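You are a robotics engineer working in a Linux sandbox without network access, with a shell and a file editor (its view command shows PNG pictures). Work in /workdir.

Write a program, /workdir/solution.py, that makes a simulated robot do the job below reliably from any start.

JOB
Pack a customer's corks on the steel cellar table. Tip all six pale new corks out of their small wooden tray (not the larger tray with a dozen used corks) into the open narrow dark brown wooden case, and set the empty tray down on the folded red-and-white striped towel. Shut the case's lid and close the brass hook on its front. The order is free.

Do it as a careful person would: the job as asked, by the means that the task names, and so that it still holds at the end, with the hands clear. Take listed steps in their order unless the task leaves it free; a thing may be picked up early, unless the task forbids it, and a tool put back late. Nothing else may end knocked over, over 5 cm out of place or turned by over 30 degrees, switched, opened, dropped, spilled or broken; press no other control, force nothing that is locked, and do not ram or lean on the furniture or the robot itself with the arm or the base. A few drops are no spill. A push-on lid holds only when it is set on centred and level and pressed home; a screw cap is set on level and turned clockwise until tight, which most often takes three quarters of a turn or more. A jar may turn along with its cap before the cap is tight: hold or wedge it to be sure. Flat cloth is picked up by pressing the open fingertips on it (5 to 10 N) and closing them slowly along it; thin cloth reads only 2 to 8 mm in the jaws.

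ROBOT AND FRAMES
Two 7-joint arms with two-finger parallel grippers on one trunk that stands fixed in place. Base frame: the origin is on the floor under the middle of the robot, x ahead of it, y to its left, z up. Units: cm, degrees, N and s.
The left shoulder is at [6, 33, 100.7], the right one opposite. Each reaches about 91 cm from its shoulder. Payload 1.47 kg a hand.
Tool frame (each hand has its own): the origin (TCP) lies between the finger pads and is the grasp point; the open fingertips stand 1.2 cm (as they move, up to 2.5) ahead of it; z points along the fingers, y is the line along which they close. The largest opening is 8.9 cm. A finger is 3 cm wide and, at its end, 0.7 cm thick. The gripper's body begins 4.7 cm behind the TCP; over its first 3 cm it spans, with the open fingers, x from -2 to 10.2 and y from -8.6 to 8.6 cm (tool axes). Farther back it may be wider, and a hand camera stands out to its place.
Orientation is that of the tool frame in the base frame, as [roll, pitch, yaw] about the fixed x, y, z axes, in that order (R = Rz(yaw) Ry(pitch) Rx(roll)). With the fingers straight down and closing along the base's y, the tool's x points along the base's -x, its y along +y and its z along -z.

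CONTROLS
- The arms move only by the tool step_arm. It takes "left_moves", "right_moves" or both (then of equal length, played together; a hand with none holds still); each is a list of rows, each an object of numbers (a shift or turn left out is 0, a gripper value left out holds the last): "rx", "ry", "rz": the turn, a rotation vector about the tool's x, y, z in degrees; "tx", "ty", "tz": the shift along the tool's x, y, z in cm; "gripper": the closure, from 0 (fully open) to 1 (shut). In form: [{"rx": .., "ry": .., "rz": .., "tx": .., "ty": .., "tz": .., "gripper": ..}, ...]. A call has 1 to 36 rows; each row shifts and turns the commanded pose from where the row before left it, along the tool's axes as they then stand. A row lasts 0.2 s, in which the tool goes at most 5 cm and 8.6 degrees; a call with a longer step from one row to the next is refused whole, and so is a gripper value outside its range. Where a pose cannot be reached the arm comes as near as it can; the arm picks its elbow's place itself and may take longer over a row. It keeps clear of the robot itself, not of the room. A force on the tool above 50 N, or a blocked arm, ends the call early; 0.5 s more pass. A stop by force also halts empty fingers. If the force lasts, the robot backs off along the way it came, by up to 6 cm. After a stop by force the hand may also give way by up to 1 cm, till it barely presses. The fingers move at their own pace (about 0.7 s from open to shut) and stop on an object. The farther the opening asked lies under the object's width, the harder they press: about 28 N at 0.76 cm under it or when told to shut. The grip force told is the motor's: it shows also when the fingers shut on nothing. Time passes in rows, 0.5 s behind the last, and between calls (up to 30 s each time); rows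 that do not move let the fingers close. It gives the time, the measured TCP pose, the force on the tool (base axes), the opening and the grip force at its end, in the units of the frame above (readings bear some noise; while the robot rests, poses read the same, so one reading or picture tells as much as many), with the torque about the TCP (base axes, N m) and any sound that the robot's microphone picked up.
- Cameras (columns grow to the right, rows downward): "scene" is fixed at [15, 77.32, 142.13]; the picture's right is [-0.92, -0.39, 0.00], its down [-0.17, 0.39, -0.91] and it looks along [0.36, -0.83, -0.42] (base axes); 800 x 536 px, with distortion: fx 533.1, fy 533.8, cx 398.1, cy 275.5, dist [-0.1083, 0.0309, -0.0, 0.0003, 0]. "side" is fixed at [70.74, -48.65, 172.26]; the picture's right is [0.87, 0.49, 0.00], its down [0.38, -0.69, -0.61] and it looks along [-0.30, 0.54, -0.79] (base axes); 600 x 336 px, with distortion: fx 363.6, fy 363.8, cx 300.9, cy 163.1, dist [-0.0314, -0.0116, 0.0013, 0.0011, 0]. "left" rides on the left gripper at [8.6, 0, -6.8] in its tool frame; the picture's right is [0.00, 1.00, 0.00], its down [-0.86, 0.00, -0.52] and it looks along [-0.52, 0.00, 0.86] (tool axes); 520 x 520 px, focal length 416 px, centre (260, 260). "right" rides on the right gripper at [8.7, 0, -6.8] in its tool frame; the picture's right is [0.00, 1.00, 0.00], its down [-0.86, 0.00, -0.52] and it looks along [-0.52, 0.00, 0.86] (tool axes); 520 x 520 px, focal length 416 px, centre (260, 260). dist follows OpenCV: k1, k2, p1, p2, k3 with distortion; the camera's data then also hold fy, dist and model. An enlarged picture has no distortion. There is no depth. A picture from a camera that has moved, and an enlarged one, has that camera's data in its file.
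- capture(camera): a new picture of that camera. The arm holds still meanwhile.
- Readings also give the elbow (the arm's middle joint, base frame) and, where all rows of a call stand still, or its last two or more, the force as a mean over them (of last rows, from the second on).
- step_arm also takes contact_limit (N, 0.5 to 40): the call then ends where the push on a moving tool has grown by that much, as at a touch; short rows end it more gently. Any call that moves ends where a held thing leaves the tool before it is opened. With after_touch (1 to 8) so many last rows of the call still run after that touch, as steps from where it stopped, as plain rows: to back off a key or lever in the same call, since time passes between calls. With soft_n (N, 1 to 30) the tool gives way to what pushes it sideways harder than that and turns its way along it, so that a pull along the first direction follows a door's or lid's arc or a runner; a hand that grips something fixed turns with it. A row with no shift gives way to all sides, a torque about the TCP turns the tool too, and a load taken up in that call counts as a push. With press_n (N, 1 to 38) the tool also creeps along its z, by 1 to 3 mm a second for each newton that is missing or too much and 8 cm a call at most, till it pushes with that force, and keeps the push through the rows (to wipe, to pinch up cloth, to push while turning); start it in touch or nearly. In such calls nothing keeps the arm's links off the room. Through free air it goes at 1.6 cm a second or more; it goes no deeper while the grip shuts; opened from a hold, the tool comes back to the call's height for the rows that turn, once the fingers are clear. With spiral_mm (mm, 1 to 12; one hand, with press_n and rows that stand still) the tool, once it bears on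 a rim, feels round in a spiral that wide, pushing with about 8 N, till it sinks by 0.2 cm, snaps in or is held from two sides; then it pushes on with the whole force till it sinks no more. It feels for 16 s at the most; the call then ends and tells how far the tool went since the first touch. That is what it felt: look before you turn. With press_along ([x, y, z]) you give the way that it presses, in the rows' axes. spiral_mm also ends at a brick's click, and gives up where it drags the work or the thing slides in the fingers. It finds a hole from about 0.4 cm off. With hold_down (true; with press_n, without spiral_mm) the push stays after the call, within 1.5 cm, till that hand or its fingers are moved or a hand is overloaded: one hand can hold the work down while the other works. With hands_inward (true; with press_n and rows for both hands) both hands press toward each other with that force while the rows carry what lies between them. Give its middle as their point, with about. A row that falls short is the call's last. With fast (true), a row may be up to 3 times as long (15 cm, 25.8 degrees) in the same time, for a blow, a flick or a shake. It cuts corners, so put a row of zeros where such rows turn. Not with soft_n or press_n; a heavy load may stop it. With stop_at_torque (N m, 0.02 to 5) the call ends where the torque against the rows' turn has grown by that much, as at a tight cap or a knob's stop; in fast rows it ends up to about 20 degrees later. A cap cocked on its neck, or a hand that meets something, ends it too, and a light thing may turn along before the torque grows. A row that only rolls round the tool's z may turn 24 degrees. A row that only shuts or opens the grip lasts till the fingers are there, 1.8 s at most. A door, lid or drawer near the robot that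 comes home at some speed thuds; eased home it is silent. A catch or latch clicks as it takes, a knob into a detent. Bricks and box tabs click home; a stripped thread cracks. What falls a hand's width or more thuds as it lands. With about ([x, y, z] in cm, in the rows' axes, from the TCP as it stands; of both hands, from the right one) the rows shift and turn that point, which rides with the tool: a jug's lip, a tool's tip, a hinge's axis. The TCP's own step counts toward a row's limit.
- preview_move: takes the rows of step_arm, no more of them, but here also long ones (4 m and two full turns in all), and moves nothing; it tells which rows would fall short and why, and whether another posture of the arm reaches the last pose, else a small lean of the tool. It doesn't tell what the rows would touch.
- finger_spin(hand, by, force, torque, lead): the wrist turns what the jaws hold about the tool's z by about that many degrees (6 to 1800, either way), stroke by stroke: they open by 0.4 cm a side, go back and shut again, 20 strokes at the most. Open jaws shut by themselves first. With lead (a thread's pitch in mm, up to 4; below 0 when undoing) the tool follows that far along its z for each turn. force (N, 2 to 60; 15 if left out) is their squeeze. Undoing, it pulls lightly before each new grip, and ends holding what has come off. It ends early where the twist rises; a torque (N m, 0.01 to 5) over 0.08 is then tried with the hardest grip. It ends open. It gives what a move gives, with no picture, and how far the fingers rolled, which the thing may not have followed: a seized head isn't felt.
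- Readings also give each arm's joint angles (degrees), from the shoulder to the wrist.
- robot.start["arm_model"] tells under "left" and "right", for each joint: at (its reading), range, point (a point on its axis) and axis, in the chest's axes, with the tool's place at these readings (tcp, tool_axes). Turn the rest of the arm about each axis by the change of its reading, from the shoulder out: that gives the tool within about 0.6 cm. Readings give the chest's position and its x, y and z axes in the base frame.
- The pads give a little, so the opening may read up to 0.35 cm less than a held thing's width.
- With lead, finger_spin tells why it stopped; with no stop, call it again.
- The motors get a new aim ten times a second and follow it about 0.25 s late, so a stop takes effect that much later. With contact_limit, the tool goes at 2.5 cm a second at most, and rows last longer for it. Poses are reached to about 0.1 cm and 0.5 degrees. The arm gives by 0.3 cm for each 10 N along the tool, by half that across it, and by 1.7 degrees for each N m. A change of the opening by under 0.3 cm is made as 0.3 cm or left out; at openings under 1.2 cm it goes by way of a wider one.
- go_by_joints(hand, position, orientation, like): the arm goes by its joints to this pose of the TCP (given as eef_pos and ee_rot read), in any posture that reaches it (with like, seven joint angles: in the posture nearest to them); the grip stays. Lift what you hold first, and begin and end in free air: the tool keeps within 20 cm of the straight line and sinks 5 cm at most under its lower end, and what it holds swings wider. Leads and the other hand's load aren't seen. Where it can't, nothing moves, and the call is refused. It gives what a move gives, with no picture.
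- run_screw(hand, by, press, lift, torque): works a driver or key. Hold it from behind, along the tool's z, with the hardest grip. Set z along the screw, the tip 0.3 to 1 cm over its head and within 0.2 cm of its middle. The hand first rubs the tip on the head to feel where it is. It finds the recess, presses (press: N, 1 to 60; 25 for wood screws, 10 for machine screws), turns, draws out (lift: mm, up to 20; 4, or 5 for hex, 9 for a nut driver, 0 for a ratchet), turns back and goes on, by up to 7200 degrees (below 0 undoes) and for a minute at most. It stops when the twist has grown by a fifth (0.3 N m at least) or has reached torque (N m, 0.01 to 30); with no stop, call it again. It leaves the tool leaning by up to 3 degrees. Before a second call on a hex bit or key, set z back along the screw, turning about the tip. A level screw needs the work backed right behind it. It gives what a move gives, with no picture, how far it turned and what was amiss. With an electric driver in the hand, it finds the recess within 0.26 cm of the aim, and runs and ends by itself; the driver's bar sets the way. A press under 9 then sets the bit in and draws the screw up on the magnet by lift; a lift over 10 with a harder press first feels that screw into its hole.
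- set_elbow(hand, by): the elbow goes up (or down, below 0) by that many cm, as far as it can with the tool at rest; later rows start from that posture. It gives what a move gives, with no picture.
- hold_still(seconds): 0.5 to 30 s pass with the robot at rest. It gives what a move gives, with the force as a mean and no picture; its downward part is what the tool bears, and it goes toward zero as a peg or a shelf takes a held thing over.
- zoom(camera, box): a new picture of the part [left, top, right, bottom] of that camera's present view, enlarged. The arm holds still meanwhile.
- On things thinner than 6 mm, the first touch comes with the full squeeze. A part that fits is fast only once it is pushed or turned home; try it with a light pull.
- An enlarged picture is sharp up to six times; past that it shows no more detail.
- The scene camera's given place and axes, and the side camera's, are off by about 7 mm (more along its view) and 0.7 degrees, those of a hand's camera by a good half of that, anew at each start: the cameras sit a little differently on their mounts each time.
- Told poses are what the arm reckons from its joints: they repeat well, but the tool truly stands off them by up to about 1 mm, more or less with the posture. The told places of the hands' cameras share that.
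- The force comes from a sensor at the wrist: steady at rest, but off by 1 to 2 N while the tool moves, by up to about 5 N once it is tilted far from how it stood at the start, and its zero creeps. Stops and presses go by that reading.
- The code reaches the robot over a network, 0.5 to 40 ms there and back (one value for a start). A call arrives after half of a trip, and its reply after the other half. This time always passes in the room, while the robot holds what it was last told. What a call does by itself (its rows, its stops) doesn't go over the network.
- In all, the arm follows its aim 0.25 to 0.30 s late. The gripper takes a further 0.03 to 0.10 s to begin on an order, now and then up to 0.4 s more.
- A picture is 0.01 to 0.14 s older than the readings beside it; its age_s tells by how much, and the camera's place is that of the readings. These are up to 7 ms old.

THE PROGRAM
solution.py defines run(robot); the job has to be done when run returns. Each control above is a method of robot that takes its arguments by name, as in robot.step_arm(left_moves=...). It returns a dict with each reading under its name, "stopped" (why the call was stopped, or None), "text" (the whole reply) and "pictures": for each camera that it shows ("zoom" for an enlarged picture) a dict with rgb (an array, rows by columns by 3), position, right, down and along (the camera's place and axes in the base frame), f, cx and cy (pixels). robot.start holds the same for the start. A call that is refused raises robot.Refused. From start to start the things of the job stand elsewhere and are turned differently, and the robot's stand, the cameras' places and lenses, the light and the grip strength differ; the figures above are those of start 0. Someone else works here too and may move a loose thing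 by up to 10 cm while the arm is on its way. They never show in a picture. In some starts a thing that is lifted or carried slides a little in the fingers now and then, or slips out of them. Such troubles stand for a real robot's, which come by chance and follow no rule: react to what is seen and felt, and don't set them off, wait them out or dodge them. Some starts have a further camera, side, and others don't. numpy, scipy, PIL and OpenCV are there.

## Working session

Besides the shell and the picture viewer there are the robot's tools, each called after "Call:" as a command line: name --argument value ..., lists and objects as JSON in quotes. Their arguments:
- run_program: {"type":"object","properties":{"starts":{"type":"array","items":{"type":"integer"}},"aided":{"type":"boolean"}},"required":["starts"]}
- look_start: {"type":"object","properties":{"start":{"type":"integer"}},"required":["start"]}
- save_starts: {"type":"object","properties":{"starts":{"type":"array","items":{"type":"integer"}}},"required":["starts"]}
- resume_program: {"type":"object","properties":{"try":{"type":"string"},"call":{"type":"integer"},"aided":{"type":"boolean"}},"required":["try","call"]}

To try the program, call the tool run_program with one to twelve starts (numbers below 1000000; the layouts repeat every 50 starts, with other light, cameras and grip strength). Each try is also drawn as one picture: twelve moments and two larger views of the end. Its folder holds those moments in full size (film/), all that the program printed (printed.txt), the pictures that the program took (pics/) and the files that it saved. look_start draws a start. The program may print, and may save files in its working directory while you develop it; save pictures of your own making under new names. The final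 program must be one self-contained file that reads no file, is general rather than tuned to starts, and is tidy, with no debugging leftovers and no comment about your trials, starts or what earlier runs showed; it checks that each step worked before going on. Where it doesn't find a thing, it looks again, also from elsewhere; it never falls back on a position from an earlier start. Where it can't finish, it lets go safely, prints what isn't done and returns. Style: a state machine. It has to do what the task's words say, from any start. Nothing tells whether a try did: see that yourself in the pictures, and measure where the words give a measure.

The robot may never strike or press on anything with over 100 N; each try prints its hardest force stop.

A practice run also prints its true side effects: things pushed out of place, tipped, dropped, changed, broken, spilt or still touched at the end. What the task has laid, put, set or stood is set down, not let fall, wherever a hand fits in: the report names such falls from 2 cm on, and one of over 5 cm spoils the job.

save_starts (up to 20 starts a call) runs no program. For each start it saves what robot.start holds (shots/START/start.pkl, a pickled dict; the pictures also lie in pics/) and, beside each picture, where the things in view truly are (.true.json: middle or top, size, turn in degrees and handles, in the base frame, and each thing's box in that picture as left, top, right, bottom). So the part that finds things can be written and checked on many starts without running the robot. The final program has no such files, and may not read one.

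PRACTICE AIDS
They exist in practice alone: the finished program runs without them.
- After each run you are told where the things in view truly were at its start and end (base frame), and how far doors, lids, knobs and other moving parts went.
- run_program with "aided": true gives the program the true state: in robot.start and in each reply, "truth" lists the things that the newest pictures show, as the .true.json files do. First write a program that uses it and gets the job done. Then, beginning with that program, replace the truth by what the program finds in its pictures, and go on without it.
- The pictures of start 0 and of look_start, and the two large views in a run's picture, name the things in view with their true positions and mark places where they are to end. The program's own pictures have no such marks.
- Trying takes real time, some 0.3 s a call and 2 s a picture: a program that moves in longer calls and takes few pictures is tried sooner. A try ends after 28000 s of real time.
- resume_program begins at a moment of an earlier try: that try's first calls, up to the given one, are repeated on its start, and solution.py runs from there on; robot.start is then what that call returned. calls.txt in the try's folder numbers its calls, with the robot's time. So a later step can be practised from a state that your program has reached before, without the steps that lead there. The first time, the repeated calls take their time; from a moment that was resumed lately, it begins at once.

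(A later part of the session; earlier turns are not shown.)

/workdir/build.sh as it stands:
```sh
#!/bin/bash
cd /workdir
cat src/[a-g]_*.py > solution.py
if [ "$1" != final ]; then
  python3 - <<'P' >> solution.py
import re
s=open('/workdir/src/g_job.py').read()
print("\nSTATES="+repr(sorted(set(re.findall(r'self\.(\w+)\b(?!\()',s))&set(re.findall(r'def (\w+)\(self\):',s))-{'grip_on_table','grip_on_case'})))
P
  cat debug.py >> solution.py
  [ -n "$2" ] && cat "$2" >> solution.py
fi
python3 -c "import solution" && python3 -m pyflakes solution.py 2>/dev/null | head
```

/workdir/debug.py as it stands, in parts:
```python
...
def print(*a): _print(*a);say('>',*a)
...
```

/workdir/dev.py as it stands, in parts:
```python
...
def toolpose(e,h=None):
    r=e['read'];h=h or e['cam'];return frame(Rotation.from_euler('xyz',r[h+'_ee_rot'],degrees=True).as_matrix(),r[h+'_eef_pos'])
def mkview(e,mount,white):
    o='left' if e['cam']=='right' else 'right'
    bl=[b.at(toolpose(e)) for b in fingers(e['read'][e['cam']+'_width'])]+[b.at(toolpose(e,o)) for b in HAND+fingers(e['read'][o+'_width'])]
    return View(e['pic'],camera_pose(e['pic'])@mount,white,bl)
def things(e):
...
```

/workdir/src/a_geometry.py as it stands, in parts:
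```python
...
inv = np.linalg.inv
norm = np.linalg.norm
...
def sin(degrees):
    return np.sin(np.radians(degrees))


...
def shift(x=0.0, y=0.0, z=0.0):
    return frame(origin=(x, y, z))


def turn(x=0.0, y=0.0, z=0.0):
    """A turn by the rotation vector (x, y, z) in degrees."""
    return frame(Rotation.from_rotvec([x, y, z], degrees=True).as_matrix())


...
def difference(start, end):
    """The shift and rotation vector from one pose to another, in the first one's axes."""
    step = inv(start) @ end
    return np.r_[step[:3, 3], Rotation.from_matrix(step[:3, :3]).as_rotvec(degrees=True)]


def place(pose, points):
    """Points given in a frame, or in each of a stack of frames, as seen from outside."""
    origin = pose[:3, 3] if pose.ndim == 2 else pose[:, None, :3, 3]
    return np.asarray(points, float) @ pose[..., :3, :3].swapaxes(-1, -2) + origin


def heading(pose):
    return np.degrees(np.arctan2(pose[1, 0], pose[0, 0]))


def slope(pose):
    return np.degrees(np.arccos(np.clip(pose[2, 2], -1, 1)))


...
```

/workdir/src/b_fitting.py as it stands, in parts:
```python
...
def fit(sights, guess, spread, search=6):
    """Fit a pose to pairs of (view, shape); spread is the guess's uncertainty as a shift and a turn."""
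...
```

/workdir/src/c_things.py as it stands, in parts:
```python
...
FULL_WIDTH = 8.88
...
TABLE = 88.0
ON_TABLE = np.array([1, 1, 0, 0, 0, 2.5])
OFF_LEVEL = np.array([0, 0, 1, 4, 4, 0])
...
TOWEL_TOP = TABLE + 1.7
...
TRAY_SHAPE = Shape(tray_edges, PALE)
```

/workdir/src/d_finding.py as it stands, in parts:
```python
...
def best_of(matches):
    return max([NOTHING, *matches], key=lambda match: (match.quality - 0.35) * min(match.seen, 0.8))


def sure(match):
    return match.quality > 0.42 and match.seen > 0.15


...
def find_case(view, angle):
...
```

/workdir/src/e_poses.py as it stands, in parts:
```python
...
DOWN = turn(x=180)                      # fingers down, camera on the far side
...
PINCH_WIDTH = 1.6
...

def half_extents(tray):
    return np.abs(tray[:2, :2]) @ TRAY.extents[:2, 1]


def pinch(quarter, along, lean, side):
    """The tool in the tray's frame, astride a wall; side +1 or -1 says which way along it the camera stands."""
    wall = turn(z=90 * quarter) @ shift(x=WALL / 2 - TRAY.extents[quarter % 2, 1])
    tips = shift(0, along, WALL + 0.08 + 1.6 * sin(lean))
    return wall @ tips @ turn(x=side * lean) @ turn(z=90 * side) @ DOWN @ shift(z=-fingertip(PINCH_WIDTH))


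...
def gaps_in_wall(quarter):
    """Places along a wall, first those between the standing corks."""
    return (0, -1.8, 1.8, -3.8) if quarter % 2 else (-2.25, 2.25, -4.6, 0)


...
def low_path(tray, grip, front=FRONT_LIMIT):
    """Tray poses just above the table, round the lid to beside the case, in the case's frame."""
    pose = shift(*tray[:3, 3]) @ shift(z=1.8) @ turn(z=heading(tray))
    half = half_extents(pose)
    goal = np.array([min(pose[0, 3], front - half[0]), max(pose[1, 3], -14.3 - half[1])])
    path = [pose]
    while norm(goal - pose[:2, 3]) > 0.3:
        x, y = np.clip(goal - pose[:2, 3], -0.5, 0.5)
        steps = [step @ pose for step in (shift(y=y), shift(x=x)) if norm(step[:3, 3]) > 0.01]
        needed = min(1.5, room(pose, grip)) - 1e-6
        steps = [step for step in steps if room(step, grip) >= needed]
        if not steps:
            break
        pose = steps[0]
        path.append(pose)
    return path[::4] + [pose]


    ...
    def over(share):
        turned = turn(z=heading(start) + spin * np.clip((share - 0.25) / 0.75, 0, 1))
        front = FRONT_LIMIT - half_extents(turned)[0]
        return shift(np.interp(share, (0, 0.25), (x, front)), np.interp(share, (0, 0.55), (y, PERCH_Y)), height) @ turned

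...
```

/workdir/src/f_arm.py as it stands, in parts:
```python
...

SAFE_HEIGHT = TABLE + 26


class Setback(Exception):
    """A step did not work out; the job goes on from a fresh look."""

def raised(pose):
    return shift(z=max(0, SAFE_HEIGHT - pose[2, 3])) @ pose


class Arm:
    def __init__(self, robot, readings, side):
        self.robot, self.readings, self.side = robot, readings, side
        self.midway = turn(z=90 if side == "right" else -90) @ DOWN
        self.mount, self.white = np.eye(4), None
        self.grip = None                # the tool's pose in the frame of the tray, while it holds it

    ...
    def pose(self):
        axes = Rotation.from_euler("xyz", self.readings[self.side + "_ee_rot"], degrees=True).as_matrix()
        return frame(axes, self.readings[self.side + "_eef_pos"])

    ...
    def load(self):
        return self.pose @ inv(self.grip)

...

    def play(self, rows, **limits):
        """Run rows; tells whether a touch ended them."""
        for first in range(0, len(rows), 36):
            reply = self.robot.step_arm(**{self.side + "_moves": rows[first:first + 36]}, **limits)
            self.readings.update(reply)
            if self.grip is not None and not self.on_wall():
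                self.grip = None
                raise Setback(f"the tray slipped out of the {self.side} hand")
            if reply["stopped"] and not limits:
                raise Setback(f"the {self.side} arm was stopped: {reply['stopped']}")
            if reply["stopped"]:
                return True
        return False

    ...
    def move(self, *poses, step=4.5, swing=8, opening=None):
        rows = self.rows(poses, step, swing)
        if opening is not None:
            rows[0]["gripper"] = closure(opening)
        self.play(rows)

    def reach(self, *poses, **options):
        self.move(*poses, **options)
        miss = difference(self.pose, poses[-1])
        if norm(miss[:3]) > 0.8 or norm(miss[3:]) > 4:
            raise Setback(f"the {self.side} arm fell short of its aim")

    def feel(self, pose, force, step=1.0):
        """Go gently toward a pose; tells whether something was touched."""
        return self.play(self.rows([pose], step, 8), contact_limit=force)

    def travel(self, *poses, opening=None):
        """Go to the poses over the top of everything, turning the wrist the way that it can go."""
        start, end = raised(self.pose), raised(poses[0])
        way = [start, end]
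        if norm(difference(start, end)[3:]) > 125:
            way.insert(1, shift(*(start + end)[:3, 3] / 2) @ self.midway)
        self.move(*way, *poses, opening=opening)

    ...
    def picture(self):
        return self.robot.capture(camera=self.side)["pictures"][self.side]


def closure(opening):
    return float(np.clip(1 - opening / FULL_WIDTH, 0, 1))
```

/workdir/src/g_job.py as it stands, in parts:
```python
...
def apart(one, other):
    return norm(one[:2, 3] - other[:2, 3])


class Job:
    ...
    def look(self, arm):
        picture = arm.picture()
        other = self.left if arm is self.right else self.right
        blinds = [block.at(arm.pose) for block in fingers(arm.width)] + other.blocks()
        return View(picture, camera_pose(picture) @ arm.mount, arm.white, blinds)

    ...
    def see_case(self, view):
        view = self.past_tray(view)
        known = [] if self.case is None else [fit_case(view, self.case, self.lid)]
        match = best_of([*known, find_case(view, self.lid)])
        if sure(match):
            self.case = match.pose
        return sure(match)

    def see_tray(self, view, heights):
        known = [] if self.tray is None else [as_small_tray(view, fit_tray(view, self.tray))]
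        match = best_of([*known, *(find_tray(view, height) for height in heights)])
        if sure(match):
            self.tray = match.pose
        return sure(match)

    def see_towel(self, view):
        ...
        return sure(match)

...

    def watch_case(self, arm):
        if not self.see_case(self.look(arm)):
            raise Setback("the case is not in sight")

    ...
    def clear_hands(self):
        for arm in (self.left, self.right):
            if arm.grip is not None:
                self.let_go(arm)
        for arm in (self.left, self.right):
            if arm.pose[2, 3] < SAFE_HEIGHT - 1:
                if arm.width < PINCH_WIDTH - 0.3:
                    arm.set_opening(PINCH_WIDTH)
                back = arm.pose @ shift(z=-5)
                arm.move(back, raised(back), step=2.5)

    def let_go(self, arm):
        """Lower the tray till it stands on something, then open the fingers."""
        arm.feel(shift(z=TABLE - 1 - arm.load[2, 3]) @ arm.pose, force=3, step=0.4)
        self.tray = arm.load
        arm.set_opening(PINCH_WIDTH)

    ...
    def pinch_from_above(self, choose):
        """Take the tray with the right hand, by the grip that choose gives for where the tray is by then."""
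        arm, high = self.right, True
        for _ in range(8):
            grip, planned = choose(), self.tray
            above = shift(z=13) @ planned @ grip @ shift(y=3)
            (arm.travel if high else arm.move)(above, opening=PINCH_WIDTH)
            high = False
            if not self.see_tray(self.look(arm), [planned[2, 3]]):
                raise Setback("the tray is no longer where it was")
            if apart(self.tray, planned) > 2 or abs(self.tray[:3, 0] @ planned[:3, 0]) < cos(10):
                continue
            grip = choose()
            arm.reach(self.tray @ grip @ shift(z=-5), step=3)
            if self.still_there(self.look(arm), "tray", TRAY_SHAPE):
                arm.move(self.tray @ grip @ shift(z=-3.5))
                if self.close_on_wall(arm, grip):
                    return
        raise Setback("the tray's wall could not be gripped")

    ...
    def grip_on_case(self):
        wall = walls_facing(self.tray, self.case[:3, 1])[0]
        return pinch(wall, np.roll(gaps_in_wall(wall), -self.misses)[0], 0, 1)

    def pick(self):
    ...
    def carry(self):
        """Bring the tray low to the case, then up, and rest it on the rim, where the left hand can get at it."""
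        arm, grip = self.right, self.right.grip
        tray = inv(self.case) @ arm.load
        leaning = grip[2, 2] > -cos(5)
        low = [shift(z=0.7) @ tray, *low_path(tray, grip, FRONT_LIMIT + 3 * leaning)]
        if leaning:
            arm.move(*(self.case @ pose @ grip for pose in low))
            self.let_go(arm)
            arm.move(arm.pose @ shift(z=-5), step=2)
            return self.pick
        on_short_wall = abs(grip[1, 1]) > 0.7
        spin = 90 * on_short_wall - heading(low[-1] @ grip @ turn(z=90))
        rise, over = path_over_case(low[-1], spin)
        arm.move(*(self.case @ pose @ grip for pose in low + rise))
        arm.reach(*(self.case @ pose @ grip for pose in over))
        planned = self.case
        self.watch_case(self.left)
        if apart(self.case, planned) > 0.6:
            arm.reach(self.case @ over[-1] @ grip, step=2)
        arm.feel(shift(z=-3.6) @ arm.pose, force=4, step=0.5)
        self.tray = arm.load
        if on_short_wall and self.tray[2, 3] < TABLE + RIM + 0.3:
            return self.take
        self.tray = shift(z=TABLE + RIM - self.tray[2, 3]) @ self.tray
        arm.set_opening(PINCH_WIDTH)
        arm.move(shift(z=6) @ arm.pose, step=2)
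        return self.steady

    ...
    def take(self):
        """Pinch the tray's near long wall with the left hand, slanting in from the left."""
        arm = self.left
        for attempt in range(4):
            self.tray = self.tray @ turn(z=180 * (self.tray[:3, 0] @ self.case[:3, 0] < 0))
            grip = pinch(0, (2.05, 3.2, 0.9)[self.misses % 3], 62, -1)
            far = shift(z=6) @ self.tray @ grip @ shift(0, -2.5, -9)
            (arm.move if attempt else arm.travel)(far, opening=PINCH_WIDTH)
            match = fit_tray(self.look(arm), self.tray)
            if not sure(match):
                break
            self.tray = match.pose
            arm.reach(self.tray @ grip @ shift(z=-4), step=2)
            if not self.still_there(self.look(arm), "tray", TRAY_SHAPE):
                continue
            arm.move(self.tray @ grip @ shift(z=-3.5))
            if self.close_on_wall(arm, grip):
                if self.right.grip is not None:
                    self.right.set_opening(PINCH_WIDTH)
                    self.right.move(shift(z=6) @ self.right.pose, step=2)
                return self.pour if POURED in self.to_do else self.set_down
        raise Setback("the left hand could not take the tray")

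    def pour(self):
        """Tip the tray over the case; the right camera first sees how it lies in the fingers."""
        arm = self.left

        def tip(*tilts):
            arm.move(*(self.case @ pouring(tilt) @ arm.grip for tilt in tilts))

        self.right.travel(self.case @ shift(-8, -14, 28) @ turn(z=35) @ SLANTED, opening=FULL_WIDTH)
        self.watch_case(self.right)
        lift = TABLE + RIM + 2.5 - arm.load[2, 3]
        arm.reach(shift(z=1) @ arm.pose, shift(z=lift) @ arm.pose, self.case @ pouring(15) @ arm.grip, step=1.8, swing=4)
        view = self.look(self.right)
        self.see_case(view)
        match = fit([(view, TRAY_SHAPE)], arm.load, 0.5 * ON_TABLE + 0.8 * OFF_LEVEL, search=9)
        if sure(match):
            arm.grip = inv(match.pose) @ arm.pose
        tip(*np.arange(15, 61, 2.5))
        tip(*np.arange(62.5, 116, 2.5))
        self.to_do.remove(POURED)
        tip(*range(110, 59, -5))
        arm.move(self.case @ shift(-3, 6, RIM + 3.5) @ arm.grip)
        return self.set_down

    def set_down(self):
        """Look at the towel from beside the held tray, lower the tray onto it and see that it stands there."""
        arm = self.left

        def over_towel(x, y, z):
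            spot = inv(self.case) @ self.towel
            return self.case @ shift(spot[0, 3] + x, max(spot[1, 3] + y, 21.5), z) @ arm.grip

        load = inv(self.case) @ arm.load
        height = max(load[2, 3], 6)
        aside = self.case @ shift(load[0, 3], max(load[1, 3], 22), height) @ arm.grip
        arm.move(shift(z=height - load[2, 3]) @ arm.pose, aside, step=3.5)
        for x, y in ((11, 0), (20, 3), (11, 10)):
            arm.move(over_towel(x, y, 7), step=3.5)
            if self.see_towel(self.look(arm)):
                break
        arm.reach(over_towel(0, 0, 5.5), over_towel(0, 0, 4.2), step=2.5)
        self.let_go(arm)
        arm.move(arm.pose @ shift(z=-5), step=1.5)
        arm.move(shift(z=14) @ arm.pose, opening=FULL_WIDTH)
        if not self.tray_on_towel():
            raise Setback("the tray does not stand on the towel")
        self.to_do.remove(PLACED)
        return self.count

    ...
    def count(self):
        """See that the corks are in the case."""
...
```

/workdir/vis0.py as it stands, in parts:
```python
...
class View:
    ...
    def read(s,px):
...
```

```bash
cd /workdir && python3 - <<'P'
import re
def sub(f,a,b,n=1):
    s=open('src/'+f).read();assert s.count(a)>=1,(f,a);assert n==0 or s.count(a)==n,(f,a,s.count(a));open('src/'+f,'w').write(s.replace(a,b))
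F='f_arm.py'
sub(F,'''SAFE_HEIGHT = TABLE + 26
''','''SAFE_HEIGHT = TABLE + 26
ARM_LENGTH = 64                         # from the shoulder to the middle of the wrist
WRIST_BACK, WRIST_ASIDE = 24.7, 7.6     # where that middle lies from the TCP, along the tool and across it
''')
sub(F,'''def raised(pose):
    return shift(z=max(0, SAFE_HEIGHT - pose[2, 3])) @ pose
''','''def closure(opening):
    return float(np.clip(1 - opening / FULL_WIDTH, 0, 1))
''')
sub(F,'''["pictures"][self.side]


def closure(opening):
    return float(np.clip(1 - opening / FULL_WIDTH, 0, 1))
''','''["pictures"][self.side]
''')
sub(F,'''        self.midway = turn(z=90 if side == "right" else -90) @ DOWN
''','''        self.shoulder = np.array([6, -33 if side == "right" else 33, 100.7])
        self.midway = turn(z=90 if side == "right" else -90) @ DOWN
''')
sub(F,'''    def play(self, rows, **limits):''','''    def can_reach(self, pose):
        x, y, z = place(inv(pose), self.shoulder)
        return np.hypot(np.hypot(x, y) - WRIST_ASIDE, z + WRIST_BACK) < ARM_LENGTH

    def near(self, pose):
        """The pose, drawn back toward the robot as far as the arm's length asks."""
        return next(filter(self.can_reach, (shift(x=-back) @ pose for back in np.arange(0, 30, 0.25))), pose)

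    def raised(self, pose):
        return self.near(shift(z=max(0, SAFE_HEIGHT - pose[2, 3])) @ pose)

    def play(self, rows, **limits):''')
sub(F,'''        self.play(rows)

    def reach(self, *poses, **options):
        self.move(*poses, **options)
        miss = difference(self.pose, poses[-1])
        if norm(miss[:3]) > 0.8 or norm(miss[3:]) > 4:
            raise Setback(f"the {self.side} arm fell short of its aim")
''','''        self.play(rows)
        miss = difference(self.pose, poses[-1])
        if norm(miss[:3]) > 0.8 or norm(miss[3:]) > 4:
            raise Setback(f"the {self.side} arm fell short of its aim")

    def rise(self, height, **options):
        self.move(self.near(shift(z=height) @ self.pose), **options)
''')
sub(F,'''    def travel(self, *poses, opening=None):
        """Go to the poses over the top of everything, turning the wrist the way that it can go."""
        start, end = raised(self.pose), raised(poses[0])
''','''    def travel(self, pose, opening=None):
        """Go near a pose over the top of everything, turning the wrist the way that it can go."""
        start, end = self.raised(self.pose), self.raised(pose)
''')
sub(F,'self.move(*way, *poses, opening=opening)','self.move(*way, self.near(pose), opening=opening)')
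sub('e_poses.py','1.6 * sin(lean))','1.6 * abs(sin(lean)))')
sub('e_poses.py','''def half_extents(tray):''','''def levelled(tray):
    return shift(*tray[:3, 3]) @ turn(z=heading(tray @ turn(z=90)) - 90)


def half_extents(tray):''')
sub('e_poses.py','''pose = shift(*tray[:3, 3]) @ shift(z=1.8) @ turn(z=heading(tray))''','''pose = shift(z=1.8) @ levelled(tray)''')
G='g_job.py'
sub(G,'arm.reach(','arm.move(',0)
sub(G,'arm.move(back, raised(back), step=2.5)','arm.move(arm.near(back), arm.raised(back), step=2.5)')
sub(G,'''        arm.feel(shift(z=TABLE - 1 - arm.load[2, 3]) @ arm.pose, force=3, step=0.4)
''','''        if slope(arm.load) > 20:
            arm.move(shift(z=2) @ levelled(arm.load) @ arm.grip, swing=4)
        arm.feel(shift(z=TABLE - 1 - arm.load[2, 3]) @ arm.pose, force=3, step=0.4)
''')
sub(G,'(arm.travel if high else arm.move)(above, opening=PINCH_WIDTH)','(arm.travel if high else arm.move)(arm.near(above), opening=PINCH_WIDTH)')
sub(G,'''        return pinch(wall, np.roll(gaps_in_wall(wall), -self.misses)[0], 0, 1)
''','''        for lean in (0, -12, -24):
            grip = pinch(wall, np.roll(gaps_in_wall(wall), -self.misses)[0], lean, 1)
            if self.right.can_reach(self.tray @ grip @ shift(z=-5)):
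                return grip
        raise Setback("the tray is out of reach")
''')
sub(G,'arm.move(*(self.case @ pose @ grip for pose in over))','arm.move(*(arm.near(self.case @ pose @ grip) for pose in over))')
sub(G,'arm.move(self.case @ over[-1] @ grip, step=2)','arm.move(arm.near(self.case @ over[-1] @ grip), step=2)')
sub(G,'        arm.move(shift(z=6) @ arm.pose, step=2)\n','        arm.rise(6, step=2)\n')
sub(G,'self.right.move(shift(z=6) @ self.right.pose, step=2)','self.right.rise(6, step=2)')
sub(G,'arm.move(shift(z=14) @ arm.pose, opening=FULL_WIDTH)','arm.rise(14, opening=FULL_WIDTH)')
sub(G,'arm.move(over_towel(x, y, 7), step=3.5)','arm.move(arm.near(over_towel(x, y, 7)), step=3.5)')
sub(G,'''        view = self.look(self.right)
        self.see_case(view)
        match = fit([(view, TRAY_SHAPE)], arm.load, 0.5 * ON_TABLE + 0.8 * OFF_LEVEL, search=9)
        if sure(match):
            arm.grip = inv(match.pose) @ arm.pose
''','''        view = self.look(self.right)
        self.see_case(view)
        self.see_load(view, arm)
''')
sub(G,'''    def watch_case(self, arm):''','''    def see_load(self, view, arm):
        """Find how the tray lies in the fingers by now."""
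        match = fit([(view, TRAY_SHAPE)], arm.load, 0.5 * ON_TABLE + 0.8 * OFF_LEVEL, search=9)
        if sure(match):
            arm.grip = inv(match.pose) @ arm.pose

    def watch_case(self, arm):''')
sub(G,'''        match = best_of([*known, find_case(view, self.lid)])
''','''        found = find_case(view, self.lid)
        match = best_of([*known, found] if found.seen > 0.3 else known)
''')
P
./build.sh; cat > t16.py <<'P'
from dev import *
# in-hand refit from the left camera at set_down
for r in sorted(glob.glob('runs/014_*')):
    d=lg.load(os.path.basename(r))
    for i,e in enumerate(d['log']):
        if e['tag']=='set_down' and e['grips'][0] is not None:
            v=mkview(e,e['mount'],e['white']);L=toolpose(e)@inv(e['grips'][0]);t=things(e)
            for sp in (0.5 * ON_TABLE + 0.8 * OFF_LEVEL,np.array([.3,.6,.8,8,2,1.5])):
                m=fit([(v,TRAY_SHAPE)],L,sp,search=9)
                tc=t['tray'][:3,3]+[0,0,1.1]
                print(r[-8:],i,f'{m.quality:.2f} {m.seen:.2f}',np.round(difference(L,m.pose),1),'err',np.round(place(m.pose,[0,0,1.1])-tc,1),'tilt',round(slope(m.pose)),t['tilt'])
P
python3 t16.py
```

```text
4_start0 26 0.91 0.33 [ 0.2  0.1  0.1 -0.8  1.3  0.3] err [0.1 0.3 0.1] tilt 2 2
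4_start0 26 0.91 0.33 [ 0.2  0.1  0.1 -1.9  1.3  0.4] err [ 0.1  0.4 -0. ] tilt 2 2
4_start1 14 0.88 0.34 [ 0.7  0.3 -0.5 -0.4 -0.7 -0.4] err [ 0.   0.  -0.1] tilt 1 1
4_start1 14 0.88 0.34 [ 0.6  0.4 -0.5 -0.8 -0.6 -0.5] err [-0.   0.1 -0.1] tilt 1 1
_start17 16 0.86 0.36 [ 0.   0.2 -0.1 -0.7  0.3 -0.4] err [-0.  -0.1 -0.2] tilt 1 0
_start17 16 0.87 0.35 [ 0.1  0.3 -0.2 -1.8  0.3 -0.4] err [-0.   0.  -0.3] tilt 2 0
4_start2 16 0.86 0.35 [ 0.   0.6 -1.6  4.7  1.7  0.1] err [-0.1  0.3 -1. ] tilt 5 15
4_start2 16 0.92 0.33 [ 0.   0.6 -0.9 11.6  1.5  0.2] err [-0.1  0.2 -0.2] tilt 12 15
4_start4 16 0.84 0.35 [ 0.1  0.6 -1.4  4.1  2.   0.6] err [ 0.   0.7 -0.3] tilt 5 11
4_start4 16 0.89 0.33 [ 0.1  0.6 -0.8  9.9  1.7  0.8] err [0.  0.6 0.4] tilt 10 11
4_start5 14 0.86 0.33 [ 0.1  0.1  0.2 -0.8  1.8  0.1] err [-0.   0.2  0.2] tilt 2 2
4_start5 14 0.86 0.33 [ 0.1  0.1  0.1 -2.   1.6  0.2] err [-0.   0.3  0.1] tilt 3 2
4_start8 14 0.87 0.36 [ 0.5  0.2 -0.4 -0.3  1.  -0.3] err [ 0.   0.1 -0.1] tilt 1 0
4_start8 14 0.87 0.35 [ 0.5  0.3 -0.4 -0.9  0.9 -0.2] err [-0.   0.1 -0.1] tilt 1 0
```

```bash
cd /workdir && cat > ed.py <<'P'
def sub(f,a,b,n=1):
    import glob
    f=glob.glob(f'/workdir/src/{f}_*.py')[0]
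    s=open(f).read();assert s.count(a)>=1,(f,a);assert n==0 or s.count(a)==n,(f,a,s.count(a));open(f,'w').write(s.replace(a,b))
P
python3 - <<'P'
from ed import sub
sub('c','OFF_LEVEL = np.array([0, 0, 1, 4, 4, 0])\n','OFF_LEVEL = np.array([0, 0, 1, 4, 4, 0])\nIN_FINGERS = np.array([0.4, 0.7, 0.8, 9, 2.5, 1.5])\n')
sub('g','0.5 * ON_TABLE + 0.8 * OFF_LEVEL, search=9','IN_FINGERS, search=9')
sub('g','''            if self.see_towel(self.look(arm)):
''','''            view = self.look(arm)
            self.see_load(view, arm)
            if self.see_towel(view):
''')
sub('g','''        return self.see_tray(view, [TOWEL_TOP]) and abs(self.tray[2, 3] - TOWEL_TOP) < 0.1
''','''        level = self.see_tray(view, [TOWEL_TOP]) and abs(self.tray[2, 3] - TOWEL_TOP) < 0.1
        return level and apart(self.tray, self.towel) < 4
''')
P
./build.sh
```

```text
(no output)
```

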